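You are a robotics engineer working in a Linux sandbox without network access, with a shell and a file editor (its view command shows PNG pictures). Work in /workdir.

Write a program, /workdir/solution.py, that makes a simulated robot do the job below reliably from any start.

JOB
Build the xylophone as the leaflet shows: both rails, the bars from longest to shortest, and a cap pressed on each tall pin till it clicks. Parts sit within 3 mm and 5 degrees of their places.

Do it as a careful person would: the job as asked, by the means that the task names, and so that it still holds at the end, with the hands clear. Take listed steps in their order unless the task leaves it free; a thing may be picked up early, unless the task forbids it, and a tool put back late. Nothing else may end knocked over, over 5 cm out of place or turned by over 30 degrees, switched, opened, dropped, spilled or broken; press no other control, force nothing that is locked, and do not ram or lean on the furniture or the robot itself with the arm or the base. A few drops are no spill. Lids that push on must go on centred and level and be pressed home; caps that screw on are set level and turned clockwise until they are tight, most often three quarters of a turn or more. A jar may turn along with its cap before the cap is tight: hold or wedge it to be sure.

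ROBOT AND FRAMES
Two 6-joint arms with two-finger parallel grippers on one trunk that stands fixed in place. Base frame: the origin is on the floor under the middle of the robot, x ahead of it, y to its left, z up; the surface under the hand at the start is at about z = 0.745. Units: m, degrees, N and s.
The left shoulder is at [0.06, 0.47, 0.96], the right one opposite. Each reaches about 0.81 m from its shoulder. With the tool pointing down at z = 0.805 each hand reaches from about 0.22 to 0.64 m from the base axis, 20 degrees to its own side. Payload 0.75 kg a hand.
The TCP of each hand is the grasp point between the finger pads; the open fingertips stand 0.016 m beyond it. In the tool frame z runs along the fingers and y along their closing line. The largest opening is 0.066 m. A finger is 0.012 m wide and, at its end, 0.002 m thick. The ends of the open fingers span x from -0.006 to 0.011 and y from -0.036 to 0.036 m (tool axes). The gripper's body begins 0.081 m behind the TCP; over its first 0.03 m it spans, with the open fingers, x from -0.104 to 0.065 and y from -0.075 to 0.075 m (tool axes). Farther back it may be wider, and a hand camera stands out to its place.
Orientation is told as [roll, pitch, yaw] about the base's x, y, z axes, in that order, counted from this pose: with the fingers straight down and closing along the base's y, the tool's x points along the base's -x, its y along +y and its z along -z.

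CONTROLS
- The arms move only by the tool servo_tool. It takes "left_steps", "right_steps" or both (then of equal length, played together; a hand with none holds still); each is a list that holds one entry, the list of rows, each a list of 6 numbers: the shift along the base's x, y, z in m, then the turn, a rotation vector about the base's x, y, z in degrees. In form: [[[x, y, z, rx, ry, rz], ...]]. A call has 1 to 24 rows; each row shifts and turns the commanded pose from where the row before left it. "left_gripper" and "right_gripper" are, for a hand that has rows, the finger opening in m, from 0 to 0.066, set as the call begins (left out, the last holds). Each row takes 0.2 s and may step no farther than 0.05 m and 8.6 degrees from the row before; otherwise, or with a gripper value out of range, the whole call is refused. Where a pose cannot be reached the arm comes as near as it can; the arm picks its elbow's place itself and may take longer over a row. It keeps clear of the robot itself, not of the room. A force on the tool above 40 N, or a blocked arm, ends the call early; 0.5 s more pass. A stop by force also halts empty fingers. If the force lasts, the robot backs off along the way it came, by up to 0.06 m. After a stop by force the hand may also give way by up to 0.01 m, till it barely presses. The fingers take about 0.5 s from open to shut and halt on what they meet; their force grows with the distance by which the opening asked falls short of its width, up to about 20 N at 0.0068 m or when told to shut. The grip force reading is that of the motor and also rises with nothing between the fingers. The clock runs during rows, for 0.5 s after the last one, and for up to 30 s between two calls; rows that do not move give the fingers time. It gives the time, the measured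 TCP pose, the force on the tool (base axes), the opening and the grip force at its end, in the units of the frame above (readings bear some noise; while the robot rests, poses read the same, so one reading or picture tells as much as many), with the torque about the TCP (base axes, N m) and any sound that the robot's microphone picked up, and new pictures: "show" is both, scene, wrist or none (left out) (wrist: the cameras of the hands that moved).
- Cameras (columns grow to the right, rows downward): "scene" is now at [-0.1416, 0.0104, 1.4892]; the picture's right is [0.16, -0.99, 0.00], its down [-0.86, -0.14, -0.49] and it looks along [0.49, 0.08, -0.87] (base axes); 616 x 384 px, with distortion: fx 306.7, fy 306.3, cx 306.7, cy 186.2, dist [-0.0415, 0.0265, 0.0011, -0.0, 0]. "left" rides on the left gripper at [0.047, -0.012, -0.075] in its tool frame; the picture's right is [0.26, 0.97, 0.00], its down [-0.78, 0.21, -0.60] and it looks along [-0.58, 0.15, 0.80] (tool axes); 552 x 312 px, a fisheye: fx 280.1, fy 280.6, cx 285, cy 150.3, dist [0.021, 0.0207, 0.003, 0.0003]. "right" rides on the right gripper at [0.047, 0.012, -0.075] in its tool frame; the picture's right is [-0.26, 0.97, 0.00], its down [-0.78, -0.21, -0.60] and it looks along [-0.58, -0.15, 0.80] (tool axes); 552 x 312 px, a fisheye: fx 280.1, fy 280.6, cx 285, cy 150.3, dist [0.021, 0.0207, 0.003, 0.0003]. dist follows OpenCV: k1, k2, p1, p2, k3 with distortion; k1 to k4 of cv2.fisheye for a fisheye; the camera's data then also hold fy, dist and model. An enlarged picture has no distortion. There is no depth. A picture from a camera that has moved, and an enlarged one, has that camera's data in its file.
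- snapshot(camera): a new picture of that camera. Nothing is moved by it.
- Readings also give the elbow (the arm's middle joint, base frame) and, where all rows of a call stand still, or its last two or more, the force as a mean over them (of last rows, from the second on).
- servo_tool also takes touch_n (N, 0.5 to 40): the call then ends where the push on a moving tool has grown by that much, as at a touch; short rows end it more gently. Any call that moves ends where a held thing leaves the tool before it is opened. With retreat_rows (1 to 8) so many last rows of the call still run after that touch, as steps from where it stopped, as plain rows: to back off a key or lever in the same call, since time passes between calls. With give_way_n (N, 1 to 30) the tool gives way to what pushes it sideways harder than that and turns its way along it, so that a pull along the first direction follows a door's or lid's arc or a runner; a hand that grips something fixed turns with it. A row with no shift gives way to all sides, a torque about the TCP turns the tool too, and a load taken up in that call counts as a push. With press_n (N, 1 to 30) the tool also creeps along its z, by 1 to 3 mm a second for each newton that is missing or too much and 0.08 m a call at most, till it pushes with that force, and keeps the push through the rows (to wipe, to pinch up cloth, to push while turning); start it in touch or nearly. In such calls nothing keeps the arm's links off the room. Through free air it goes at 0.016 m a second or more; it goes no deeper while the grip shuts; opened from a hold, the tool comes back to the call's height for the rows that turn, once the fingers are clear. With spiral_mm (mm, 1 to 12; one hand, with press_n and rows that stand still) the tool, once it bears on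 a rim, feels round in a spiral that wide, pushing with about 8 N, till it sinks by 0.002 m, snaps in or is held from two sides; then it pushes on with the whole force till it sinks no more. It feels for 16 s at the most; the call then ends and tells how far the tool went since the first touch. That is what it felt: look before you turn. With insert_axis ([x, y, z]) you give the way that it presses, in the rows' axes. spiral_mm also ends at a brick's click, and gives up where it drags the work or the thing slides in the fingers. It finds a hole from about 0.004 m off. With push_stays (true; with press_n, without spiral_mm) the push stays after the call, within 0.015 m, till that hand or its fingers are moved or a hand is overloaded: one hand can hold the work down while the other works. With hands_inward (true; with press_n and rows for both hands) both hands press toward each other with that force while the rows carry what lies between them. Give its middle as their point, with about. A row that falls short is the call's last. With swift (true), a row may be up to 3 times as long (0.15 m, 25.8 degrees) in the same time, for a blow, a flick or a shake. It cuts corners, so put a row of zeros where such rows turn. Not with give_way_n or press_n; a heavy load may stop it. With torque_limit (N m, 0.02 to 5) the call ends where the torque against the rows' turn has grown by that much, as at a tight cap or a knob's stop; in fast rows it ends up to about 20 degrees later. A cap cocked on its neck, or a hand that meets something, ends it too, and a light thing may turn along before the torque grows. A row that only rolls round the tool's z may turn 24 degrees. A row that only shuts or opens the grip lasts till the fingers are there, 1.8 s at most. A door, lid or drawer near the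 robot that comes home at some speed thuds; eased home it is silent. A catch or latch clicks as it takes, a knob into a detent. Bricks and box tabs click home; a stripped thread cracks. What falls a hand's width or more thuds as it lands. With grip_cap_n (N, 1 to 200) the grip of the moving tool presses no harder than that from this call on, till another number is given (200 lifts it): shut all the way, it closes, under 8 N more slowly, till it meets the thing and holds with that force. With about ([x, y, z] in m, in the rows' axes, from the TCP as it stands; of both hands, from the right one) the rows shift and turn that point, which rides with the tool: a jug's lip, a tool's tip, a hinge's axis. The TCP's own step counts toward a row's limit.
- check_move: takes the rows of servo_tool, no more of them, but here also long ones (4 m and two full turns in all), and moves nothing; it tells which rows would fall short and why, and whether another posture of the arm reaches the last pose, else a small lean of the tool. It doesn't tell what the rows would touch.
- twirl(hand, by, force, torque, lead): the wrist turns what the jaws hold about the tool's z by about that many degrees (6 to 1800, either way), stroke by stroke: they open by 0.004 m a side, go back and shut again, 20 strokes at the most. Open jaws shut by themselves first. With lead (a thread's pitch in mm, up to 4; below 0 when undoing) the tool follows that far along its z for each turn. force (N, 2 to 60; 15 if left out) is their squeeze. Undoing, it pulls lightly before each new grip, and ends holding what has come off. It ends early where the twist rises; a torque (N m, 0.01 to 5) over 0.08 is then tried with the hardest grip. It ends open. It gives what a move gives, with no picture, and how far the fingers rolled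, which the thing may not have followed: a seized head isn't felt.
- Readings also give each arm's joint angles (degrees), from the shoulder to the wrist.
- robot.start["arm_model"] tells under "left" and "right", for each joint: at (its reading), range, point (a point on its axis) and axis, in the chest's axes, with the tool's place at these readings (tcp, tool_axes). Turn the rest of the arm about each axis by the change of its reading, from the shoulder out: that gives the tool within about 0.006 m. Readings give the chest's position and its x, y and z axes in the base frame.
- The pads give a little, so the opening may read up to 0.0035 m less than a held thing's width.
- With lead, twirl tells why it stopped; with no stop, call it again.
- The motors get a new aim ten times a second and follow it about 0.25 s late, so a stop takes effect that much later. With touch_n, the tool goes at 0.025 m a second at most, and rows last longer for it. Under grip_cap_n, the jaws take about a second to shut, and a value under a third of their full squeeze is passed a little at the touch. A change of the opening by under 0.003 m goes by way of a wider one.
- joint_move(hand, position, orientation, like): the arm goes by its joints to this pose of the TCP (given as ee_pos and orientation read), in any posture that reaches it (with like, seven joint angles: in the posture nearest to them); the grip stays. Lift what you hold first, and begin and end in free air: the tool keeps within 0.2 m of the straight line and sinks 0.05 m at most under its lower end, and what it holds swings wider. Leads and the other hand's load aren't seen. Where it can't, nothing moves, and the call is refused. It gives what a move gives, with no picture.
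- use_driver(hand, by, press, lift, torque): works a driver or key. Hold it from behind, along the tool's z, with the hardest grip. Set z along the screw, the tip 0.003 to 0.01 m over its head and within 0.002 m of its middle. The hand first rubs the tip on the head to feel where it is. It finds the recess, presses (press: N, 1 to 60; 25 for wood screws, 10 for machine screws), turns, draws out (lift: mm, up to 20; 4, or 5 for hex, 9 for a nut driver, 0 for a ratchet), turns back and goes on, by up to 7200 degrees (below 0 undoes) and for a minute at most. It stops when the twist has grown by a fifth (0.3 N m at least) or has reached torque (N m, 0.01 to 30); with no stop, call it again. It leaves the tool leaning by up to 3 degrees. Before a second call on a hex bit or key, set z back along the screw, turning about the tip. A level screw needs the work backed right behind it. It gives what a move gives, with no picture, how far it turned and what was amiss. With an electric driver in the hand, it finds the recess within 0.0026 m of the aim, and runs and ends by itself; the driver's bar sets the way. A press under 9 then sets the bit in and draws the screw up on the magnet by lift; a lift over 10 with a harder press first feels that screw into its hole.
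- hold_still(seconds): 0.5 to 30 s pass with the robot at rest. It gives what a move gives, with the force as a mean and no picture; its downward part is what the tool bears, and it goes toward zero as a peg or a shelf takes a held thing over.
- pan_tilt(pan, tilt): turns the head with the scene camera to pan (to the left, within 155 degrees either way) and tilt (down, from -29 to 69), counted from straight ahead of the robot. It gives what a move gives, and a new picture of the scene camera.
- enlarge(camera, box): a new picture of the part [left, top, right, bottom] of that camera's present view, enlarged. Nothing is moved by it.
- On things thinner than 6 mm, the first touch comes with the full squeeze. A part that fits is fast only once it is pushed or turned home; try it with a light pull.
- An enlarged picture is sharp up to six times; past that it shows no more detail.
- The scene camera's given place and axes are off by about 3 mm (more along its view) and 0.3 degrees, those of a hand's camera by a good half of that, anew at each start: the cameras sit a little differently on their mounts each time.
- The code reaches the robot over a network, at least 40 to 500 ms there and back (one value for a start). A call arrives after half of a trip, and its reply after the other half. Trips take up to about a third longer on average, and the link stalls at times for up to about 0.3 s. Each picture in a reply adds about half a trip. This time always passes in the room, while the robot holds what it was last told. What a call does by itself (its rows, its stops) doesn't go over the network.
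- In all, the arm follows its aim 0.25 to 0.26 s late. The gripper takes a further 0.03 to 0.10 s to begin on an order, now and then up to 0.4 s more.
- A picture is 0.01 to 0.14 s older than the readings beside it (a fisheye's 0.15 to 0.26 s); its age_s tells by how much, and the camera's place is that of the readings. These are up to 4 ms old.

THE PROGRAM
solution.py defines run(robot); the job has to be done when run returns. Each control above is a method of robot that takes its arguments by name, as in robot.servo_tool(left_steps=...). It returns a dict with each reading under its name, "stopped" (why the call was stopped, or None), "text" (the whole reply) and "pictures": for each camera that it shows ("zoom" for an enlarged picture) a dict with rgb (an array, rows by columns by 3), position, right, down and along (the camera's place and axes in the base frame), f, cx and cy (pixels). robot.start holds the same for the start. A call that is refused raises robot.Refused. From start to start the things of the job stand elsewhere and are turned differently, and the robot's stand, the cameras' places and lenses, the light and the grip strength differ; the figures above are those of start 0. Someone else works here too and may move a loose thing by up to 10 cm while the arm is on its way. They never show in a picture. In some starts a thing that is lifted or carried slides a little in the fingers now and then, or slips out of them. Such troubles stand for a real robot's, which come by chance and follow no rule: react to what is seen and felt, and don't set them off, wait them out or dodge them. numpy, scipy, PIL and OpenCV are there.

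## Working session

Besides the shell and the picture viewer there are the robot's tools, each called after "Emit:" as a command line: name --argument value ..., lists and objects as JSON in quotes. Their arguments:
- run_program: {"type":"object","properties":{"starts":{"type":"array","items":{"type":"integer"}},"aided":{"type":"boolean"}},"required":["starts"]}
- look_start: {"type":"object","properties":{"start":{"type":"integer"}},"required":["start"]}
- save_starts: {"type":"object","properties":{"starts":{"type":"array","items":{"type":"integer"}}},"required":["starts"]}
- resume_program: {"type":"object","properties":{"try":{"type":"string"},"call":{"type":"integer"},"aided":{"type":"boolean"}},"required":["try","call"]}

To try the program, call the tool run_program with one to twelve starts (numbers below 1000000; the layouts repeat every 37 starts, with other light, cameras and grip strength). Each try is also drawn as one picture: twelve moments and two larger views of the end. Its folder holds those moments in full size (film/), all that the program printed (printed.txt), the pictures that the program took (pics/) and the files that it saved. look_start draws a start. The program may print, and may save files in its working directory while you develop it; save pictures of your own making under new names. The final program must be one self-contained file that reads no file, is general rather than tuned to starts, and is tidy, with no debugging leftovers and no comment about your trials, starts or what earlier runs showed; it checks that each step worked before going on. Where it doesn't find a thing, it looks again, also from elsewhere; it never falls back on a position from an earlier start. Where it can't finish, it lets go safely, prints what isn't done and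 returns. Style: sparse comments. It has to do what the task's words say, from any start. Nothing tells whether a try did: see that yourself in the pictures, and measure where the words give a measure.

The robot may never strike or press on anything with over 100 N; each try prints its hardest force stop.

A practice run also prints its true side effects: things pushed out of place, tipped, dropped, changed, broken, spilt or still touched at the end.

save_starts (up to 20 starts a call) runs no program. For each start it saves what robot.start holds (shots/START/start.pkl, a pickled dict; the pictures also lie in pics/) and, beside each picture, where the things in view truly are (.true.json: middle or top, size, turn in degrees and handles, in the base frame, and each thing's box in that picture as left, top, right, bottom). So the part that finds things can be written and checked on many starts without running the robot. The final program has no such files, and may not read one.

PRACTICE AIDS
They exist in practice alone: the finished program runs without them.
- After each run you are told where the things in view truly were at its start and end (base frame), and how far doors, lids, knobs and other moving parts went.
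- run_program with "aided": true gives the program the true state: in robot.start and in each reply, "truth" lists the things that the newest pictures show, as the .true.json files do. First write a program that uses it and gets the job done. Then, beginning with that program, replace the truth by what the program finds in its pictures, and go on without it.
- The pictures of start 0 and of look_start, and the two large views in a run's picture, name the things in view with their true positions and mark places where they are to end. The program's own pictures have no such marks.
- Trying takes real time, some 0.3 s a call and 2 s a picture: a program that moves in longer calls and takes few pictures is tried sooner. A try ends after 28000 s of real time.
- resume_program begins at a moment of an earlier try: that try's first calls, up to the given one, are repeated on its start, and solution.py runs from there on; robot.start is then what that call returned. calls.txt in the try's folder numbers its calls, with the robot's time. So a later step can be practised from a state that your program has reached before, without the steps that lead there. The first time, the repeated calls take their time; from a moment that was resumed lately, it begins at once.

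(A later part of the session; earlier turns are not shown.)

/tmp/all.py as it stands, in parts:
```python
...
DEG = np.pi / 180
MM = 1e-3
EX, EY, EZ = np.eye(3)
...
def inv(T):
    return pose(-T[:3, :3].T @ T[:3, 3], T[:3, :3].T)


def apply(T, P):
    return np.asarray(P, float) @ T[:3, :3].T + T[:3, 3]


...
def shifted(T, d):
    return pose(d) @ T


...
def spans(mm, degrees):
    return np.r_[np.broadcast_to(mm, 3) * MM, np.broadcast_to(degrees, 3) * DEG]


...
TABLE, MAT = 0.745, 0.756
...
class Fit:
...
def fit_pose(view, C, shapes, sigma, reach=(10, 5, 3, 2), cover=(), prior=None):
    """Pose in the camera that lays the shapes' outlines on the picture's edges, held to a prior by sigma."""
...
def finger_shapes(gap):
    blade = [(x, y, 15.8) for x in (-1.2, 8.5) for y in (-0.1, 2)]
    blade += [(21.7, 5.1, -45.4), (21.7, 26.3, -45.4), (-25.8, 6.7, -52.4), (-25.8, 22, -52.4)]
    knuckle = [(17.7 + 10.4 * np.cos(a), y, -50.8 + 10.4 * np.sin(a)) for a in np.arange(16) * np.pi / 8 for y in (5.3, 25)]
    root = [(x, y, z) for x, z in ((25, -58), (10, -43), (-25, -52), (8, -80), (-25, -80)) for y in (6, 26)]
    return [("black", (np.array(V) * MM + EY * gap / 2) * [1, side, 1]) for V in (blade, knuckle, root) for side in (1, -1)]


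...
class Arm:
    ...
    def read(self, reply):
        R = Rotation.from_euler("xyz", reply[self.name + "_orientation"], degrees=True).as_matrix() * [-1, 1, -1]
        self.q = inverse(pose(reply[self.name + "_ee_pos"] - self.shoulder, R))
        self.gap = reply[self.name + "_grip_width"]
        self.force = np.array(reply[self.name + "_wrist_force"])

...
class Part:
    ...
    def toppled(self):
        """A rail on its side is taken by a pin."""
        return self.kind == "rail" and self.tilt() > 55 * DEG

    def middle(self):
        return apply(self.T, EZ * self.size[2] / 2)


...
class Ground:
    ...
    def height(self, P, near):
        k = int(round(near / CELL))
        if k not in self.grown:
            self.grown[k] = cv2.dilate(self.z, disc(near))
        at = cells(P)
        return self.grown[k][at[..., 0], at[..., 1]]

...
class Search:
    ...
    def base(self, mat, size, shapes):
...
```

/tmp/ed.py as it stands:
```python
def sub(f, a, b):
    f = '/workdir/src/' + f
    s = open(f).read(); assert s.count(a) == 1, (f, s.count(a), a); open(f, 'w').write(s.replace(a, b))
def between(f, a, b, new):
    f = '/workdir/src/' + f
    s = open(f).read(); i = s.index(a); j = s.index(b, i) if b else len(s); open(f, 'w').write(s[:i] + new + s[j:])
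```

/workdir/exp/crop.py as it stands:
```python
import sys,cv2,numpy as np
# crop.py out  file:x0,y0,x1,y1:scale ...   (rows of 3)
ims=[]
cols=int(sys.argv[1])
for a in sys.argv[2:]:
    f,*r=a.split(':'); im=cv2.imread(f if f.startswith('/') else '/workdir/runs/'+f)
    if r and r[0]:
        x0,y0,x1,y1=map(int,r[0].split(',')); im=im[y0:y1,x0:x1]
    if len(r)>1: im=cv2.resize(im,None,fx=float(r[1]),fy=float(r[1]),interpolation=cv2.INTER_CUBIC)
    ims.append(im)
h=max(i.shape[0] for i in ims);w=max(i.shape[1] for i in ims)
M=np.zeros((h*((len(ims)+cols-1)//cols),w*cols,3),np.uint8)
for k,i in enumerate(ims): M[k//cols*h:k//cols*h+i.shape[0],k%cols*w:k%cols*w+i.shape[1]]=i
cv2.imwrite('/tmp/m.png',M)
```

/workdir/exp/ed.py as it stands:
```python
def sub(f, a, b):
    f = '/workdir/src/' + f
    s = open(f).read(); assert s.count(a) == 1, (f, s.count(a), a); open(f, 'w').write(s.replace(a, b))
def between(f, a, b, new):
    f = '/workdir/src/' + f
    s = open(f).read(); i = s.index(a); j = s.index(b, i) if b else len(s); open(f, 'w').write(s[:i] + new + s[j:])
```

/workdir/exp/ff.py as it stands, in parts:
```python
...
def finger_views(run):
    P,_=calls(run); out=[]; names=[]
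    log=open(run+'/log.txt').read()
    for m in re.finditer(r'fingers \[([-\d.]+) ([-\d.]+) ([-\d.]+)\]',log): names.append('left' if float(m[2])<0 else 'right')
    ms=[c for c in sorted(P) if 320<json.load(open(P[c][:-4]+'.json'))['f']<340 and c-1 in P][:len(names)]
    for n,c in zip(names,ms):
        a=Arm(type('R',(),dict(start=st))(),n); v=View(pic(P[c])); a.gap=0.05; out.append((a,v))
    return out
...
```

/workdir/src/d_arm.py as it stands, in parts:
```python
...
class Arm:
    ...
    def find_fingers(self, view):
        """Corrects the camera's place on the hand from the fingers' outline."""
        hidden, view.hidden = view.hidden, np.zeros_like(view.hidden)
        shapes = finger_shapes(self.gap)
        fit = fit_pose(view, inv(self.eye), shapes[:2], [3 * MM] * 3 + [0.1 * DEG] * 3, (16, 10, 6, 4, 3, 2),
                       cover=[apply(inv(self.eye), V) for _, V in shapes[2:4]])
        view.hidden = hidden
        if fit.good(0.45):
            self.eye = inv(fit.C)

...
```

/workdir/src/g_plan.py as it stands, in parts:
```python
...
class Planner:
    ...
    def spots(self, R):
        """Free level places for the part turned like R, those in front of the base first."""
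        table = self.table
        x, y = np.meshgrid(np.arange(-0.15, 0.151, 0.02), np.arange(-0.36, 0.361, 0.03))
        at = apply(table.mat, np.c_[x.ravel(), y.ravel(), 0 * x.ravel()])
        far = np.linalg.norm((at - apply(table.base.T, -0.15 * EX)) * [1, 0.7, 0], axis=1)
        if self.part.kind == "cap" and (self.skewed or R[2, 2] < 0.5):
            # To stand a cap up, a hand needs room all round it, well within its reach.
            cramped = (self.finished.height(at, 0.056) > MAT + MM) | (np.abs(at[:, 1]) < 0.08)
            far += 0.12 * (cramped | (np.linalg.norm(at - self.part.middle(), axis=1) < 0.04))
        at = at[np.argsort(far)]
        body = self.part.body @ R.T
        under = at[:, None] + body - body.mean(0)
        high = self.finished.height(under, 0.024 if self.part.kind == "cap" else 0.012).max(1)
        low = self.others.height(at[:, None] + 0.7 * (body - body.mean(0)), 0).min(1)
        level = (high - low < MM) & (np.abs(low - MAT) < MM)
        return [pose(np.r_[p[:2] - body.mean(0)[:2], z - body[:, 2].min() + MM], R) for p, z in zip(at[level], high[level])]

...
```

View /tmp/m.png

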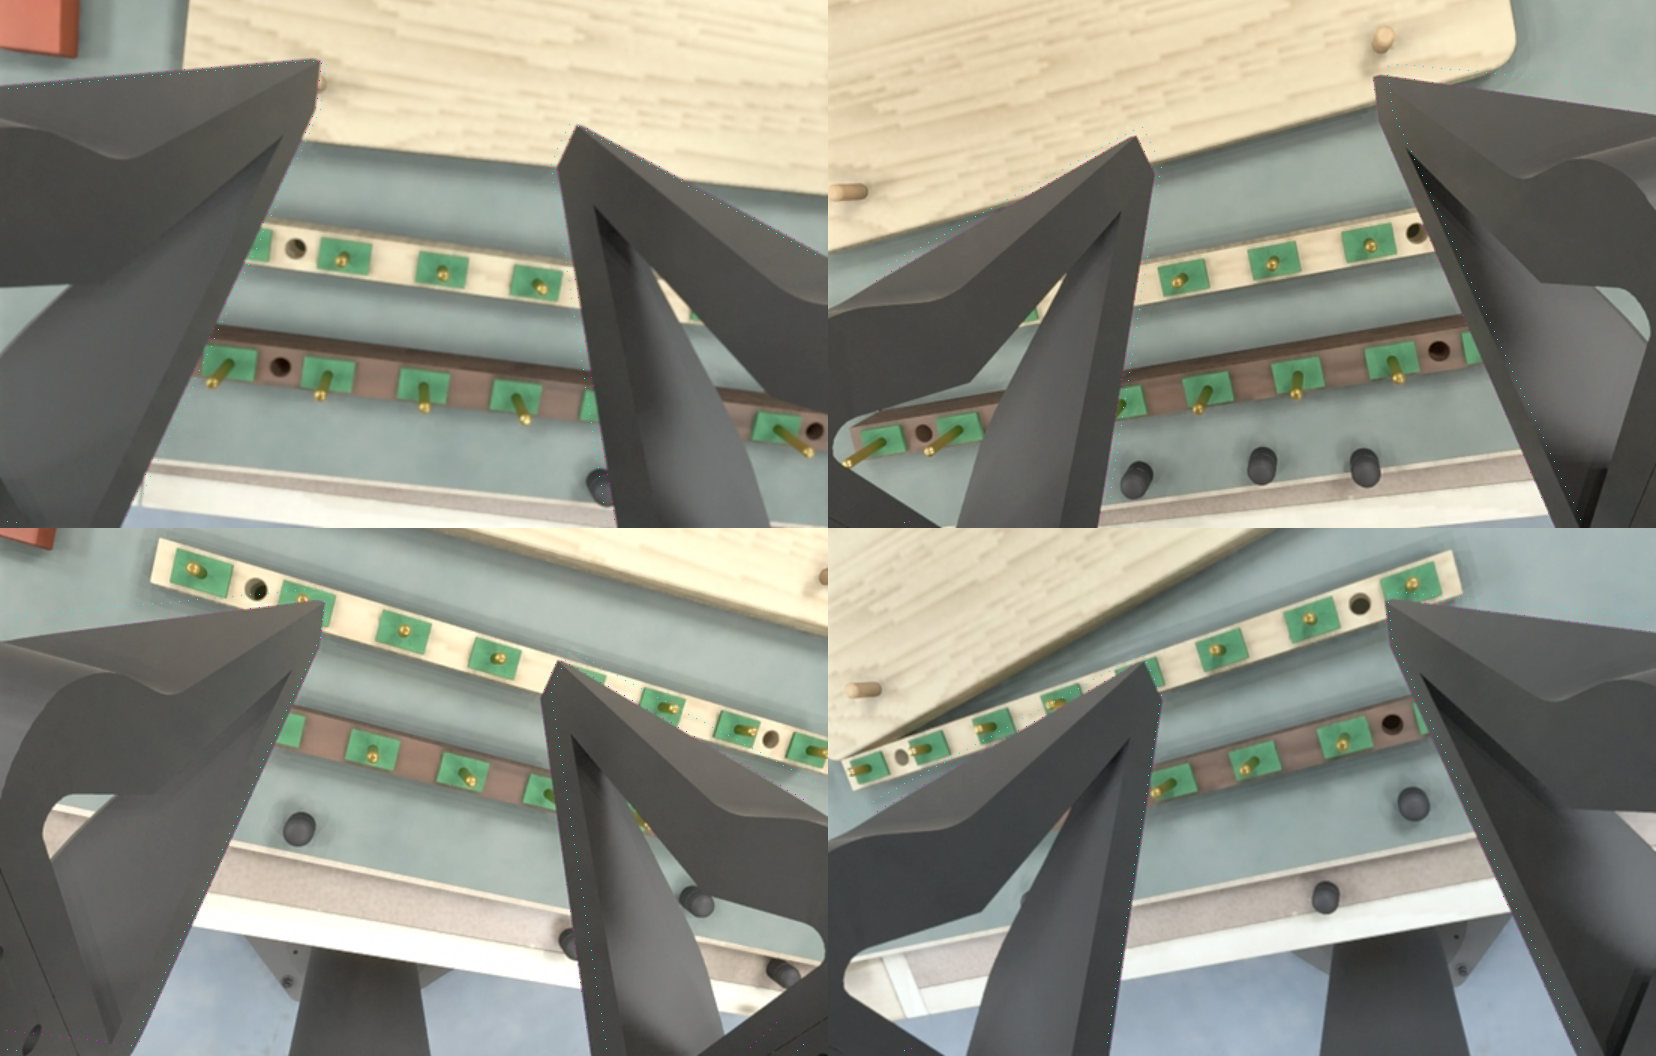

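```bash
cd /workdir && cat > exp/ff2.py <<'E'
__name__='x'
exec(open('/workdir/exp/ff.py').read())
rng=np.random.default_rng(0)
def single(v,E,gap,gain):
    shapes=finger_shapes(gap); cover=[apply(inv(E), V) for _, V in shapes[2:4]]
    return fit_pose(v, inv(E), shapes[:2], [3 * MM] * 3 + [0.1 * DEG] * 3, (16, 10, 6, 4, 3, 2),cover=cover)
def multi(v,E,gap):
    shapes=finger_shapes(gap); C=inv(E); cover=[apply(C, V) for _, V in shapes[2:4]]
    fits=[fit_pose(v, shifted(C,d), shapes[:2], [3 * MM] * 3 + [0.1 * DEG] * 3, (24,16, 10, 6, 4, 3, 2),cover,C) for d in np.vstack([np.zeros(3),np.eye(3),-np.eye(3)])*4*MM]
    return max(fits,key=Fit.worth)
for run in sorted(glob.glob('runs/041_*')):
    for a,v in finger_views(run):
        t=time.time(); ref=multi(v,a.eye,0.05); t=time.time()-t; e=inv(ref.C)[:3,3]
        bad1=bad2=0; worst=0; sh=[]
        for k in range(12):
            E=a.eye.copy(); E[:3,3]=e+rng.normal(0,2.2,3)*MM; gap=0.05+rng.normal(0,.15)*MM
            f1=single(v,E,gap,1); f2=multi(v,E,gap)
            d1,d2=(np.linalg.norm(inv(f.C)[:3,3]-e)*1000 for f in (f1,f2)); bad1+=d1>2; bad2+=d2>2; worst=max(worst,d2)
            if d1>2: sh.append(round(f1.share,2))
        print(run[5:],a.name,'%.2f %d %.2f'%(ref.share,ref.count,ref.rms),np.round(e*1000,1),'bad',bad1,bad2,'%.1f'%worst,sh,'%.2fs'%t)
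E
python3 exp/ff2.py
```

```text
041_start100 right 0.93 94 0.31 [ 45.4  13.9 -74.6] bad 2 0 0.6 [np.float64(0.72), np.float64(0.51)] 0.07s
041_start100 left 0.94 96 0.45 [ 44.8  -9.5 -73.2] bad 1 0 0.6 [np.float64(0.32)] 0.06s
041_start133 left 0.94 95 0.45 [ 45.  -11.7 -71.3] bad 0 0 0.6 [] 0.06s
041_start260 left 0.90 95 0.38 [ 45.5 -11.8 -76.2] bad 3 0 0.8 [np.float64(0.58), np.float64(0.56), np.float64(0.51)] 0.06s
041_start260 right 0.98 100 0.28 [ 47.5  12.6 -76.2] bad 2 0 1.1 [np.float64(0.75), np.float64(0.5)] 0.07s
041_start266 left 0.92 94 0.43 [ 46.4 -12.3 -73.8] bad 1 0 0.9 [np.float64(0.48)] 0.07s
041_start266 right 0.86 89 0.32 [ 47.3  11.7 -76.9] bad 0 0 1.3 [] 0.06s
041_start297 left 0.97 98 0.52 [ 45.4 -11.1 -73.1] bad 0 0 1.2 [] 0.07s
041_start297 right 0.97 94 0.30 [ 48.5  13.1 -75.4] bad 1 0 0.8 [np.float64(0.47)] 0.06s
041_start299 left 0.86 93 0.43 [ 50.8 -11.9 -79.8] bad 2 0 0.9 [np.float64(0.49), np.float64(0.44)] 0.07s
041_start299 right 0.89 87 0.35 [ 49.2  12.9 -76.5] bad 0 0 0.7 [] 0.06s
041_start303 left 0.95 96 0.29 [ 45.2 -12.1 -72.2] bad 0 0 0.6 [] 0.07s
041_start303 right 0.92 90 0.30 [ 49.7  15.1 -77.3] bad 4 0 0.9 [np.float64(0.4), np.float64(0.43), np.float64(0.46), np.float64(0.51)] 0.06s
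041_start307 right 0.87 90 0.42 [ 46.9  13.2 -76.5] bad 3 0 0.8 [np.float64(0.78), np.float64(0.54), np.float64(0.77)] 0.07s
041_start307 left 0.99 99 0.33 [ 46.7 -12.5 -73.8] bad 0 0 0.8 [] 0.07s
041_start312 left 0.85 87 0.37 [ 46.3 -12.  -76. ] bad 1 0 0.8 [np.float64(0.54)] 0.08s
041_start312 right 0.79 80 0.31 [ 48.5  12.  -77.1] bad 4 0 1.1 [np.float64(0.32), np.float64(0.4), np.float64(0.49), np.float64(0.54)] 0.07s
041_start313 left 0.94 92 0.43 [ 48.  -13.6 -76.1] bad 1 0 0.5 [np.float64(0.51)] 0.07s
041_start313 right 0.90 89 0.32 [ 49.2  13.2 -77.6] bad 2 0 0.6 [np.float64(0.72), np.float64(0.53)] 0.06s
041_start61 right 0.88 91 0.28 [ 45.8  12.4 -75.5] bad 1 0 0.5 [np.float64(0.61)] 0.07s
041_start61 left 0.93 95 0.37 [ 46.4 -10.8 -76.1] bad 0 0 0.7 [] 0.07s
041_start98 right 0.89 90 0.31 [ 46.4  11.6 -74.1] bad 1 0 1.0 [np.float64(0.61)] 0.07s
041_start98 left 0.95 98 0.47 [ 44.7 -11.5 -73.9] bad 2 0 1.2 [np.float64(0.26), np.float64(0.56)] 0.06s
```

```bash
cd /workdir && cat > /tmp/e.py <<'E'
exec(open('/workdir/exp/ed.py').read())
sub('d_arm.py','''        shapes = finger_shapes(self.gap)
        fit = fit_pose(view, inv(self.eye), shapes[:2], [3 * MM] * 3 + [0.1 * DEG] * 3, (16, 10, 6, 4, 3, 2),
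                       cover=[apply(inv(self.eye), V) for _, V in shapes[2:4]])
''','''        shapes, C = finger_shapes(self.gap), inv(self.eye)
        cover, shifts = [apply(C, V) for _, V in shapes[2:4]], 4 * MM * np.vstack([0 * EZ, np.eye(3), -np.eye(3)])
        fit = max((fit_pose(view, shifted(C, d), shapes[:2], spans(3, 0.1), (24, 16, 10, 6, 4, 3, 2), cover, C) for d in shifts),
                  key=Fit.worth)
''')
sub('g_plan.py','''        far = np.linalg.norm((at - apply(table.base.T, -0.15 * EX)) * [1, 0.7, 0], axis=1)
        if self.part.kind == "cap" and (self.skewed or R[2, 2] < 0.5):
            # To stand a cap up, a hand needs room all round it, well within its reach.
            cramped = (self.finished.height(at, 0.056) > MAT + MM) | (np.abs(at[:, 1]) < 0.08)
            far += 0.12 * (cramped | (np.linalg.norm(at - self.part.middle(), axis=1) < 0.04))
        at = at[np.argsort(far)]
        body = self.part.body @ R.T
        under = at[:, None] + body - body.mean(0)
        high = self.finished.height(under, 0.024 if self.part.kind == "cap" else 0.012).max(1)
''','''        far = np.linalg.norm((at - apply(table.base.T, -0.15 * EX)) * [1, 0.7, 0], axis=1)
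        body, same = self.part.body @ R.T, np.linalg.norm(at - self.part.middle(), axis=1) < 0.04
        whole = (body if self.part.kind == "cap" else self.part.points @ R.T) - body.mean(0)
        if self.part.kind != "cap":
            far += 0.06 * ((self.finished.height(at[:, None] + whole, 0.022).max(1) > MAT + MM) | (same & self.part.toppled()))
        elif self.skewed or R[2, 2] < 0.5:
            # To stand a cap up, a hand needs room all round it, well within its reach.
            far += 0.12 * ((self.finished.height(at, 0.056) > MAT + MM) | (np.abs(at[:, 1]) < 0.08) | same)
        at = at[np.argsort(far)]
        high = self.finished.height(at[:, None] + whole, 0.024 if self.part.kind == "cap" else 0.012).max(1)
''')
E
python3 /tmp/e.py; grep -n "def spans" -A4 src/*.py; cat exp/pl2.py; for s in 61 260 299 312 100 307 98; do echo == $s; grep -E -B3 "TROUBLE|!! .*force" runs/041_start$s/log.txt | cut -c1-170; done
```

```text
src/a_geom.py:84:def spans(mm, degrees):
src/a_geom.py-85-    return np.r_[np.broadcast_to(mm, 3) * MM, np.broadcast_to(degrees, 3) * DEG]
src/a_geom.py-86-
src/a_geom.py-87-
src/a_geom.py-88-def heading(v):
exec(open('/workdir/exp/rep.py').read())
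RUN={}
for r in sorted(glob.glob('/workdir/runs/02[7-9]*')+glob.glob('/workdir/runs/03*')+glob.glob('/workdir/runs/04*')):
    S=states(r)
    if S and min(S)<40: RUN[int(r.split('start')[1])%37]=S[min(S)]
for s in list(map(int,sys.argv[1:])) or sorted(RUN):
    j=load(RUN[s]); t=j.table; t0=time.time(); o=[]
    for p in t.caps: p.fast=False
    j.draw_base_in=lambda: (o.append('PULL'),t.move_base(shifted(t.base.T,-0.02*EX)))
    while t.free_pins() and len(o)<40:
        m=j.next_move()
        if m is None: o.append('NONE'+str([c.T[:3,3]*1000 for c in t.loose()])); break
        p=m.part; j.last=p; j.out=[m.arm]; d=describe(m).split()
        q=m.arm.joints(m.start@m.grip['open'])
        o.append(m.arm.name[0] if m.seat is not None and m.cost<4 and q[2]<144*DEG else p.name+':'+' '.join(d[:1]+d[2:4]+d[5:10]+d[13:])+' q3=%.0f d%.0f'%(q[2]/DEG,1000*from_deck(apply(m.start@m.grip['open'],BODY)).min()))
        if m.seat is None: p.T=m.settled
        else: p.on=m.seat; p.fast=p.kind=='cap'; t.move_base(t.base.T)
    print(s,'%.0fs'%(time.time()-t0),' '.join(o),flush=True)
== 61
  pic 6 sight a cap
  down 7.00 [-8.2 -5.5 4.1]
  at grip 4.52 [5.7 -1.0 -4.8 0.6 0.6 0.1]
TROUBLE the fingers are stopped on their way down
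--
  down 0.62 [-15.7 -12.9 3.9]
  at grip 0.77 [0.2 0.7 0.5 -0.1 -0.2 -0.7]
  gripped 13.00 [-0.1 1.8 1.4 -0.6 -0.2 -0.9]
   !! right hand): the force on the tool passed its limit at 40 N (t None []
--
  cap [0.0 0.0 0.0 0.0] tilt 0.00 level 756.00 0.25
sight a cap 0.00 0 9.00 bla:0.00 [2.2 11.4 -0.2 0.0 0.0 0.0]
  pic 130 sight a cap
TROUBLE a cap is not where it was
== 260
orient 0.62 319 [0.4 0.4 -0.1 -0.0 -0.2 0.0] True
sight bar 6 0.04 4 0.49 hol:0.00 red:0.05 [5.8 -18.3 1.4 -60.7 1.1 0.3]
  pic 95 sight bar 6
TROUBLE bar 6 is not where it was
--
  gripped 12.50 [0.7 0.1 -1.8 -0.1 0.3 -0.2]
held 0.64 21 0.59 bla:0.64 [-1.6 0.3 -0.0 0.0 0.0 0.0] gap 12.50
  pic 155 held
   !! (right hand): the force on the tool passed its limit at 40 N ( None []
--
  stir [-0.2 -0.5 7.2] [-7.1 -9.0 13.0]
   !!  None ['arm can: row 2 (row 2: joint 2 at its end (1 is at the shoulder); short by 0.0 m and 0.0 degrees)']
  felt [-0.6 -0.2 7.3] [0.4 -5.5 11.2]
   !! right hand): the force on the tool passed its limit at 40 N (t None []
== 299
  base others 0.26 0.26
base 0.27 17 0.38 dow:1.00 woo:0.23 [0.4 -0.0 0.6 -0.0 0.0 -0.1]
  pic 14 base
TROUBLE the base is not where it was
--
  cap [20.5 19.8 18.1 16.2] tilt 90.00 level 756.00 0.10
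sight a cap 0.21 8 0.09 bla:0.21 [-31.2 6.1 6.8 -68.1 58.8 0.0]
  pic 121 sight a cap
TROUBLE a cap is not where it was
== 312
  down -1.24 [-6.1 6.4 4.6]
  at grip 0.72 [0.2 -0.6 0.3 0.1 0.3 0.0]
  gripped 17.00 [0.7 -0.9 0.1 0.2 0.1 0.2]
TROUBLE the part slipped out of the fingers
--
  cap [34.0 33.0 31.6 31.3] tilt 90.00 level 745.00 2.75
sight a cap 0.37 19 0.59 bla:0.37 [-0.2 -3.2 6.5 -79.3 42.7 -0.0]
  pic 107 sight a cap
TROUBLE a cap is not where it was
--
   !!  snap []
  press 10 [0.2 -0.3 0.7] [-4.0 5.2 14.0]
  base shift 2.73
TROUBLE the next part is not found or not in reach
--
orient 0.75 122 [-0.3 -1.6 -1.9 0.2 0.0 0.2] True
look around 0 loose; 7 caps
  pic 150 around
TROUBLE the next part is not found or not in reach
== 100
  pic 108 sight a cap
  down 5.91 [-3.6 -7.9 12.0]
  at grip 3.59 [-2.3 1.8 -5.4 0.1 -0.4 -0.1]
TROUBLE the fingers are stopped on their way down
== 307
  at grip 1.13 [-0.1 -0.2 -1.4 -0.0 -0.1 -0.1]
  gripped 33.80 [0.7 -0.6 1.5 -0.4 -0.1 0.6]
  gripped 34.00 [0.8 -0.6 1.6 -0.5 -0.1 0.7]
TROUBLE the fingers missed bar 1
== 98
held 0.78 245 0.48 bra:0.87 gre:0.76 hol:0.64 wal:0.74 [-0.2 1.4 -0.6 -0.8 0.0 -0.4] gap 17.10
  pic 20 held
   !! left hand): the held thing left the tool; the commanded pose i None []
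TROUBLE the part slipped out of the fingers
--
  cap [48.3 47.8 47.0 44.5] tilt 90.00 level 756.00 0.22
sight a cap 0.52 14 0.52 bla:0.52 [0.1 19.2 17.5 91.2 -0.5 0.0]
  pic 109 sight a cap
TROUBLE a cap is not where it was
```

```bash
cd /workdir && grep -B22 -A14 "force on the tool" runs/041_start61/log.txt | cut -c1-170; echo ======; grep -B14 -A8 "force on the tool" runs/041_start260/log.txt | cut -c1-170; echo =====; grep -E "MOVE a cap|TROUBLE|survey |look around|sight a cap .* bla" runs/041_start312/log.txt | cut -c1-150
```

```text
  down 7.00 [-8.2 -5.5 4.1]
  at grip 4.52 [5.7 -1.0 -4.8 0.6 0.6 0.1]
TROUBLE the fingers are stopped on their way down
travel right 26 [-1.2 -1.4 -0.9 0.4 -0.2 -0.1]
  lump 0.88 [637.3 -119.4 763.0]
survey 18 loose; 8 caps []
  pic 7 survey
MOVE a cap right from 0.637,-0.119,0.756 t0 to 0.42,0.02,120 u-2 z10 l30 c1 gap26 call47 t75
travel right 20 [-1.2 -1.4 -0.5 0.0 -0.3 -0.2]
orient 0.88 151 [-0.2 -1.0 -3.1 -0.4 1.1 0.1] True
  cap [62.2 58.8 57.1 55.3] tilt 0.00 level 745.00 3.40
sight a cap 0.71 22 0.70 bla:0.71 [2.3 -9.2 -11.2 0.0 -0.0 0.0]
  pic 8 sight a cap
MOVE a cap right from 0.646,-0.122,0.745 t0 to 0.42,0.02,120 u5 z12 l30 c13 gap30 call50 t85
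travel right 37 [0.2 -0.8 1.5 0.5 0.3 0.4]
orient 0.95 74 [0.1 0.7 -1.8 -0.6 0.6 0.2] True
  cap [77.7 49.9 45.7 43.3] tilt 0.00 level 745.00 -0.23
sight a cap 0.80 35 0.31 bla:0.80 [0.5 -0.6 0.0 -0.0 0.0 0.0]
  pic 9 sight a cap
  down 0.62 [-15.7 -12.9 3.9]
  at grip 0.77 [0.2 0.7 0.5 -0.1 -0.2 -0.7]
  gripped 13.00 [-0.1 1.8 1.4 -0.6 -0.2 -0.9]
   !! right hand): the force on the tool passed its limit at 40 N (t None []
  cut short
travel right 37 [-2.4 -1.7 1.3 -0.0 0.2 0.3]
orient 0.80 473 [7.6 1.6 1.5 0.1 -0.3 0.9] True
  put down [0.0 -0.1 2.5 0.1 -0.3 -0.1]
MOVE the maple rail right from 0.303,-0.090,0.756 t0 to seat u-91 z9 l34 c0 gap30 call72 t128
travel right 13 [0.0 -0.9 1.9 0.5 0.2 0.3]
orient 0.83 451 [6.9 -2.5 -1.2 -0.0 -0.8 1.0] True
  near the walnut rail 0.91 179 [0.3 2.8 1.0 0.3 -0.3 -0.8]
sight the maple rail 0.82 244 0.52 bra:0.87 gre:0.94 hol:1.00 map:0.54 [0.7 4.2 1.1 1.8 -0.1 -0.9]
  pic 10 sight the maple rail
  down 0.59 [-2.4 -4.5 5.1]
  at grip 0.53 [0.4 0.4 -0.5 -0.1 -0.1 -0.2]
  gripped 17.50 [1.3 1.2 0.4 -0.4 0.2 -0.7]
held 0.82 245 0.58 bra:0.82 gre:0.91 hol:0.00 map:0.80 [0.7 -1.1 0.3 -0.9 -0.5 0.1] gap 17.40
======
sight a cap 0.87 45 0.47 bla:0.87 [-12.6 -1.5 6.7 -8.4 89.6 0.0]
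  pic 153 sight a cap
MOVE a cap right from 0.402,0.143,0.763 t90 to seat u-2 z9 l42 c4 gap26 call697 t1213
travel left 19 [-2.2 0.8 1.2 0.2 0.3 -0.1]
travel right 26 [-0.4 2.7 2.1 0.1 0.4 0.0]
orient 0.64 150 [-1.5 -0.4 -0.0 0.0 0.3 0.5] True
  cap [98.7 95.3 81.9 69.6] tilt 90.00 level 756.00 0.82
sight a cap 1.00 22 0.23 bla:1.00 [0.1 1.0 -0.2 3.2 -0.3 -0.0]
  pic 154 sight a cap
  down 1.34 [-9.0 -10.3 6.4]
  at grip 0.71 [-0.8 -0.1 -1.1 -0.2 0.2 -0.2]
  gripped 12.50 [0.7 0.1 -1.8 -0.1 0.3 -0.2]
held 0.64 21 0.59 bla:0.64 [-1.6 0.3 -0.0 0.0 0.0 0.0] gap 12.50
  pic 155 held
   !! (right hand): the force on the tool passed its limit at 40 N ( None []
  cut short
travel right 7 [-41.4 -0.1 45.7 0.2 -2.1 0.1]
base 0.88 369 0.51 bla:0.83 bra:0.62 map:0.18 red:0.93 wal:0.60 woo:1.00 [-0.7 0.6 -9.1 -0.2 0.1 0.5]
  pic 156 base
  misses [11.6 -0.7 90.2]
held 0.74 26 0.57 bla:0.74 [-0.1 -0.2 0.0 0.0 0.0 -0.0] gap 12.50
  pin 0.92 11 0.63 [0.2 -0.2 0.0 0.0 0.0 0.0]
  pic 157 pin
  hover 1.98 [-0.4 -0.2 8.2]
  hover 1.62 [-1.0 0.2 8.6]
  thread [0.9 -0.4 7.5]
   !!  snap []
  stir [-0.2 -0.5 7.2] [-7.1 -9.0 13.0]
   !!  None ['arm can: row 2 (row 2: joint 2 at its end (1 is at the shoulder); short by 0.0 m and 0.0 degrees)']
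  felt [-0.6 -0.2 7.3] [0.4 -5.5 11.2]
   !! right hand): the force on the tool passed its limit at 40 N (t None []
  base shift 10.54
MOVE a cap left from 0.330,-0.091,0.745 t0 to seat u-1 z10 l12 c4 gap26 call729 t1290
travel right 27 [-0.9 0.7 2.0 -0.2 0.1 0.3]
travel left 30 [-0.2 1.9 1.9 0.2 0.2 -0.1]
orient 1.00 65 [0.7 -1.4 -1.1 -0.1 0.2 -0.1] True
  cap [97.3] tilt 0.00 level 745.00 1.39
sight a cap 1.00 49 0.33 bla:1.00 [-1.1 0.7 -0.2 0.0 0.0 0.0]
  pic 158 sight a cap
=====
survey 18 loose; 8 caps []
MOVE a cap left from 0.633,0.201,0.756 t0 to 0.32,0.06,60 u-2 z10 l30 c2 gap26 call13 t13
sight a cap 1.00 46 0.21 bla:1.00 [1.7 -0.6 -0.2 -0.0 0.0 0.0]
TROUBLE the part slipped out of the fingers
survey 17 loose; 8 caps []
MOVE a cap right from 0.297,-0.417,0.745 t0 to seat u-2 z10 l30 c0 gap26 call387 t576
sight a cap 1.00 46 0.26 bla:1.00 [2.0 0.8 -0.2 0.0 0.0 0.0]
MOVE a cap right from 0.292,-0.383,0.745 t0 to 0.37,0.09,50 u5 z12 l21 c9 gap30 call418 t625
sight a cap 0.37 19 0.59 bla:0.37 [-0.2 -3.2 6.5 -79.3 42.7 -0.0]
TROUBLE a cap is not where it was
survey 6 loose; 7 caps []
MOVE a cap left from 0.407,0.394,0.756 t0 to seat u-2 z10 l30 c0 gap26 call434 t645
sight a cap 1.00 46 0.26 bla:1.00 [0.9 -0.2 -0.2 -0.0 -0.0 -0.0]
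MOVE a cap left from 0.258,0.354,0.745 t0 to seat u-2 z10 l30 c0 gap26 call458 t677
sight a cap 0.98 50 0.44 bla:0.98 [4.8 5.2 6.5 75.6 -48.9 0.0]
MOVE a cap left from 0.251,0.355,0.752 t90 to 0.38,-0.00,90 u2 z8 l-51 c1 gap26 call461 t680
sight a cap 1.00 52 0.45 bla:1.00 [0.0 0.8 -0.2 0.1 -0.0 -0.0]
MOVE a cap right from 0.375,-0.004,0.756 t0 to seat u-2 z10 l30 c0 gap26 call481 t710
sight a cap 1.00 45 0.28 bla:1.00 [-0.7 2.3 0.0 0.0 0.0 0.0]
MOVE a cap right from 0.316,-0.109,0.756 t0 to seat u-2 z10 l30 c0 gap26 call508 t748
sight a cap 0.98 44 0.26 bla:0.98 [-0.4 -0.4 -0.2 0.0 -0.0 0.0]
MOVE a cap right from 0.314,-0.002,0.756 t0 to seat u-2 z10 l30 c0 gap26 call535 t780
sight a cap 1.00 45 0.30 bla:1.00 [-0.2 0.9 -0.2 0.0 0.0 0.0]
MOVE a cap left from 0.315,0.056,0.756 t0 to seat u-2 z10 l30 c0 gap26 call567 t830
sight a cap 1.00 46 0.24 bla:1.00 [0.5 1.4 -0.2 0.0 0.0 0.0]
MOVE a cap left from 0.602,0.274,0.756 t0 to seat u-2 z10 l30 c0 gap26 call595 t871
sight a cap 1.00 45 0.23 bla:1.00 [0.4 -0.0 -0.2 0.0 0.0 0.0]
TROUBLE the next part is not found or not in reach
survey 0 loose; 7 caps []
look around 0 loose; 7 caps
look around 0 loose; 7 caps
look around 0 loose; 7 caps
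look around 0 loose; 7 caps
look around 0 loose; 7 caps
look around 0 loose; 7 caps
look around 0 loose; 7 caps
look around 0 loose; 7 caps
TROUBLE the next part is not found or not in reach
survey 1 loose; 8 caps []
MOVE a cap right from 0.288,-0.386,0.745 t0 to 0.38,-0.00,-10 u0 z10 l0 c5 gap26 call678 t1022
sight a cap 0.57 30 0.37 bla:0.57 [0.4 -0.3 -0.2 -0.0 -0.0 0.0]
MOVE a cap right from 0.375,-0.004,0.756 t0 to seat u-2 z10 l30 c0 gap26 call697 t1051
sight a cap 0.98 44 0.31 bla:0.98 [0.5 0.1 0.0 0.0 0.0 0.0]
survey 0 loose; 8 caps []
```

```bash
cd /workdir && timeout 560 python3 exp/pl2.py 2>&1 | cut -c1-420
```

```text
0 7s r l l l l l r r bar 7:right 0.667,-0.328,0.752 t8 0.38,-0.02,90 u-46 z9 l28 c4 skew-0,8 q3=38 d352 r r r a cap:right 0.316,-0.345,0.756 t0 seat u-2 z10 l30 c0 q3=145 d44 r l l l l l
1 12s a cap:left 0.725,0.224,0.745 t0 0.48,0.13,-100 u-2 z9 l36 c4 q3=42 d376 PULL the maple rail:left 0.346,0.131,0.754 t89 0.38,0.13,90 u21 z28 l0 c1 q3=118 d32 l l bar 1:left 0.672,0.427,0.756 t0 0.42,0.13,75 u0 z9 l28 c4 skew-12,-0 q3=42 d387 l l l l bar 5:right 0.608,-0.173,0.756 t0 0.42,0.13,75 u-30 z9 l30 c2 q3=40 d355 l bar 6:right 0.482,-0.151,0.756 t0 0.42,0.13,75 u-19 z9 l30 c2 q3=91 d223 l bar 7:right 0.6
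2 6s r l l l l l r r r r a cap:right 0.290,-0.355,0.745 t0 0.38,-0.02,0 u-3 z10 l0 c7 q3=142 d17 r r r l l l l l
3 6s PULL PULL the maple rail:right 0.475,0.025,0.756 t1 seat u-117 z14 l30 c14 q3=82 d213 l l l l l r bar 6:right 0.586,-0.385,0.753 t20 seat u38 z9 l-20 c7 q3=103 d268 bar 7:right 0.717,-0.257,0.752 t8 seat u54 z9 l-20 c8 q3=34 d399 r r r a cap:right 0.344,-0.179,0.745 t0 0.40,0.03,30 u-3 z10 l7 c5 q3=112 d35 l l l l r l
4 6s r l l l l l r r r r r r r l l l l a cap:right 0.282,0.047,0.745 t0 0.37,-0.01,0 u2 z10 l0 c7 q3=54 d34 l
5 4s r l l l l l r r r bar 8:right 0.365,-0.436,0.753 t9 seat u-34 z9 l18 c1 q3=146 d22 r r r r l l l a cap:left 0.294,0.042,0.745 t0 seat u-0 z10 l3 c7 q3=82 d53
6 7s r l l l l l r r bar 7:right 0.641,-0.320,0.752 t29 0.37,0.01,90 u-46 z9 l39 c9 skew-12,-8 q3=42 d376 r bar 8:right 0.461,-0.401,0.751 t38 seat u-34 z14 l30 c4 q3=140 d71 a cap:right 0.341,-0.431,0.745 t0 seat u-2 z10 l30 c0 q3=146 d52 r r a cap:right 0.277,-0.196,0.745 t0 0.37,0.01,0 u0 z10 l0 c5 q3=121 d17 l l l a cap:left 0.286,0.073,0.745 t0 seat u1 z10 l-12 c8 q3=87 d42 l
7 7s a cap:left 0.624,0.072,0.756 t0 0.32,0.03,60 u-2 z10 l30 c6 q3=36 d267 r l l l l l r r r bar 8:right 0.296,-0.313,0.751 t25 0.38,0.00,90 u0 z9 l34 c8 skew0,-8 q3=125 d6 r r r r l l l l l
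8 4s l l l l l l bar 5:right 0.549,-0.350,0.756 t0 seat u-61 z9 l18 c6 q3=114 d151 r r bar 8:right 0.303,-0.244,0.754 t30 seat u-34 z9 l30 c5 q3=103 d11 r a cap:right 0.332,-0.371,0.756 t0 seat u-2 z10 l30 c0 q3=146 d50 r l l l l l
9 5s l l l l l l r r r r r r r r l l l l
10 5s l l l l l l r r r r r r r r l l l l
11 7s r l bar 1:left 0.302,0.225,0.754 t37 0.41,-0.02,-105 u0 z12 l39 c11 skew-24,-8 q3=145 d22 l l l l r r r r r r r r l l l l
12 5s r l l l l l r r r r r r r r l l l l
13 5s bar 3:left 0.593,0.301,0.756 t0 0.27,-0.04,-90 u0 z9 l30 c6 q3=66 d334 l l l l l l r r r r r r r l l l l l
14 6s a cap:right 0.643,-0.240,0.756 t0 0.33,-0.02,90 u-2 z10 l30 c1 q3=71 d288 a cap:left 0.653,0.201,0.756 t0 0.33,-0.08,-100 u-2 z10 l30 c2 q3=60 d298 r l l l l l r r r r r r r r l l l l
15 6s r l l l l bar 4:left 0.425,0.221,0.756 t0 seat u-65 z12 l34 c6 q3=116 d165 r r r r r r r r l l l a cap:left 0.295,0.151,0.745 t0 0.38,-0.10,-50 u5 z12 l21 c10 q3=97 d80 l
16 9s a cap:left 0.633,0.201,0.756 t0 0.32,0.06,60 u-2 z10 l30 c2 q3=67 d277 r l l l bar 3:left 0.591,0.404,0.753 t17 seat u-22 z8 l10 c4 q3=37 d378 l r bar 6:right 0.292,-0.282,0.755 t25 0.38,-0.00,90 u10 z9 l39 c7 skew24,0 q3=146 d25 r r r r a cap:right 0.292,-0.385,0.745 t0 0.37,0.09,40 u5 z12 l21 c9 q3=128 d77 l l l l l r r
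17 6s a cap:left 0.671,0.117,0.745 t0 0.32,-0.02,-150 u-2 z9 l33 c4 q3=38 d315 r l l l bar 3:left 0.298,0.388,0.751 t12 seat u-44 z12 l30 c2 q3=146 d29 l r r r r r r a cap:right 0.307,-0.302,0.756 t0 seat u-2 z10 l30 c0 q3=145 d35 r l l l a cap:left 0.291,0.126,0.745 t0 0.36,-0.02,-40 u2 z10 l0 c7 q3=105 d44 l
18 6s a cap:right 0.600,-0.242,0.756 t0 0.31,0.02,90 u-2 z10 l30 c2 q3=84 d245 r l l l l l r r r r r r r l l l l l
19 6s r l l l l l r r r r a cap:right 0.300,-0.451,0.745 t0 seat u-2 z10 l30 c0 q3=145 d27 r r a cap:left 0.287,-0.061,0.745 t0 0.37,-0.01,0 u2 z10 l0 c7 q3=46 d39 l l l l l
20 5s a cap:right 0.644,-0.049,0.756 t0 0.33,0.06,90 u-2 z9 l36 c6 q3=35 d295 l l l l l l bar 5:right 0.316,-0.265,0.756 t0 seat u-61 z12 l41 c6 q3=128 d90 r r r r r r l a cap:left 0.358,0.492,0.745 t0 seat u-2 z10 l30 c0 q3=145 d46 l l l
21 5s r l l l l l r r r r r r r l l l l l
22 8s PULL l l l l l l bar 5:right 0.620,-0.267,0.756 t0 0.37,0.08,90 u0 z9 l30 c2 q3=66 d341 l bar 6:right 0.404,-0.236,0.756 t0 seat u-58 z9 l38 c5 q3=43 d282 bar 7:right 0.692,-0.129,0.756 t0 0.39,0.05,120 u-46 z9 l39 c13 skew-34,-0 q3=41 d380 r r r r r l l l l l
23 6s a cap:right 0.643,-0.153,0.756 t0 0.33,-0.02,90 u-2 z10 l30 c1 q3=52 d287 r l l l l l r r r r a cap:right 0.351,-0.425,0.756 t0 seat u-2 z10 l30 c0 q3=144 d62 r r l l l l l
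24 6s a cap:right 0.638,-0.129,0.756 t0 0.42,0.01,10 u-2 z10 l30 c1 q3=51 d281 r l l l l l r r r r r r r l l l l l
25 10s l l l l l l bar 5:right 0.525,-0.149,0.756 t0 0.37,0.14,75 u0 z9 l30 c1 q3=76 d265 l bar 6:right 0.373,-0.128,0.756 t0 0.37,0.14,75 u0 z9 l30 c1 q3=71 d176 l r l a cap:left 0.283,0.401,0.745 t0 0.37,0.14,0 u2 z10 l0 c5 q3=146 d35 l l a cap:left 0.282,0.232,0.745 t0 0.37,0.14,0 u2 z10 l0 c7 q3=126 d31 l l r r r r
26 6s r l l l l l r r r r r r r a cap:right 0.291,-0.082,0.745 t0 seat u1 z10 l-12 c8 q3=100 d25 l l l a cap:left 0.293,0.114,0.745 t0 0.38,-0.01,-40 u2 z10 l0 c7 q3=102 d45 l
```

```bash
cd /workdir && python3 exp/crop.py 3 041_start312/d107.jpg 041_start299/d121.jpg 041_start98/d109.jpg 041_start61/d130.jpg 041_start299/d014.jpg 041_start100/d108.jpg
```

```text
(no output)
```

View /tmp/m.png

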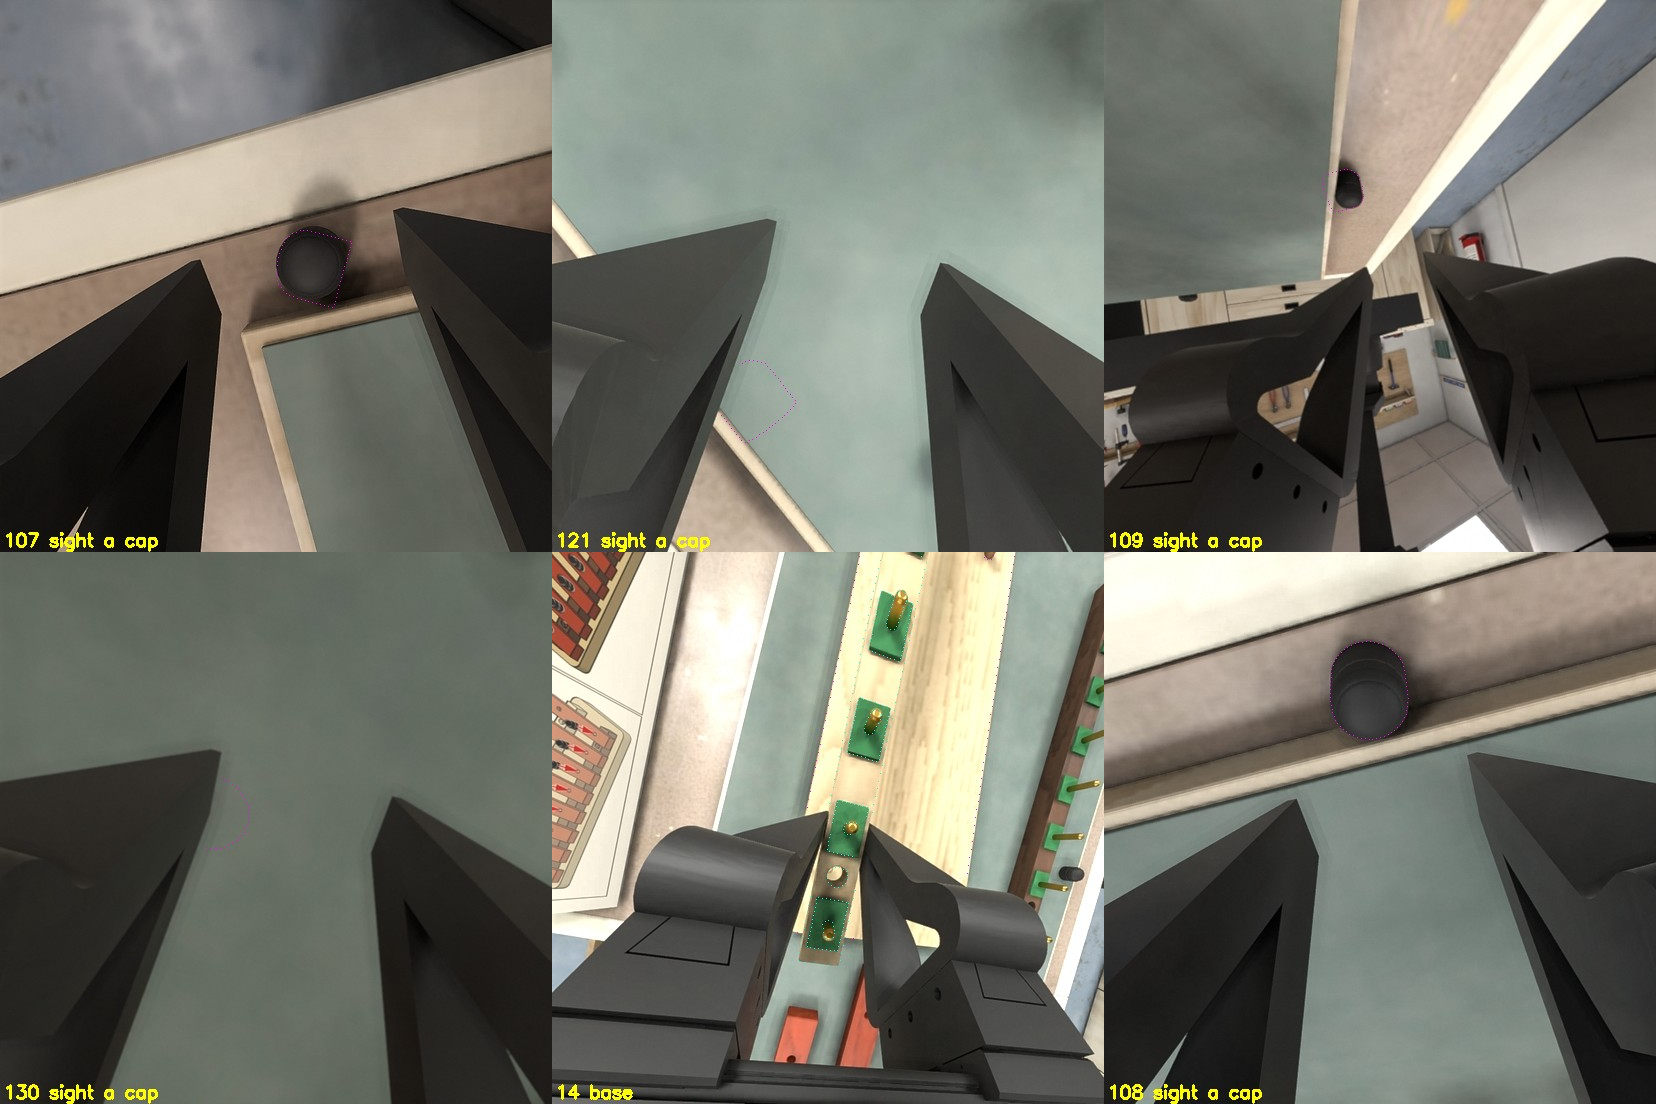

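```bash
cd /workdir && grep -h "^base " runs/04[01]_*/log.txt | awk '{print $2}' | sort -n | head -30 | tr '\n' ' '; echo; grep -B12 "TROUBLE the base" runs/041_start299/log.txt | cut -c1-150; python3 - <<'E'
import cv2,numpy as np
a=cv2.imread('/workdir/runs/041_start299/d014.jpg')[...,::-1].astype(int)
for y,xs in ((100,range(272,296,3)),(200,range(425,446,3)),(300,range(418,436,3))):
    print([tuple(a[y,x].tolist()) for x in xs])
E
grep -H "^base " runs/04[01]_*/log.txt | grep -v "bra:" | awk -F'[/: ]' '{s[$2]+=$5;n[$2]++; if(!($2 in m)||$5<m[$2])m[$2]=$5} END{for(k in s)print k,s[k]/n[k],m[k]}' | sort -k3 -n | head -8
```

```text
0.27 0.53 0.55 0.58 0.58 0.59 0.59 0.59 0.59 0.59 0.59 0.59 0.59 0.59 0.60 0.60 0.60 0.60 0.60 0.60 0.60 0.60 0.60 0.61 0.61 0.61 0.61 0.61 0.61 0.61 
sight the maple rail 0.78 292 0.37 bra:0.91 gre:0.94 hol:1.00 map:0.58 [0.1 -0.6 -0.5 -1.0 0.3 -0.2]
  pic 12 sight the maple rail
  down 1.43 [2.4 -4.0 3.1]
  at grip 0.12 [-0.1 -0.1 -0.0 -0.1 -0.1 0.2]
  gripped 17.10 [-0.3 -0.5 -0.0 -0.1 -0.1 0.3]
held 0.83 220 0.53 bra:0.91 gre:0.89 hol:0.69 map:0.69 [0.2 0.3 0.6 -0.1 -0.7 0.0] gap 17.10
  pic 13 held
travel left 22 [-3.2 -0.9 0.7 -0.2 -0.1 -0.1]
held 0.64 171 0.58 bra:0.81 gre:0.84 hol:0.46 map:0.17 [-0.0 -0.0 -0.1 0.3 -0.0 0.2] gap 17.10
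  base others 0.26 0.26
base 0.27 17 0.38 dow:1.00 woo:0.23 [0.4 -0.0 0.6 -0.0 0.0 -0.1]
  pic 14 base
TROUBLE the base is not where it was
[(161, 178, 162), (146, 160, 145), (142, 156, 143), (131, 144, 134), (132, 136, 119), (211, 205, 179), (255, 248, 205), (255, 255, 209)]
[(255, 255, 213), (248, 247, 203), (255, 254, 214), (178, 175, 156), (161, 171, 160), (159, 176, 166), (160, 178, 166)]
[(255, 255, 227), (154, 160, 146), (145, 169, 155), (159, 171, 161), (162, 182, 170), (168, 186, 174)]
041_start299 0.695556 0.27
040_start63 0.925 0.69
041_start312 0.921429 0.70
041_start100 0.95 0.72
040_start58 0.944286 0.77
040_start60 0.963333 0.78
040_start61 0.954286 0.78
041_start98 0.9475 0.80
```

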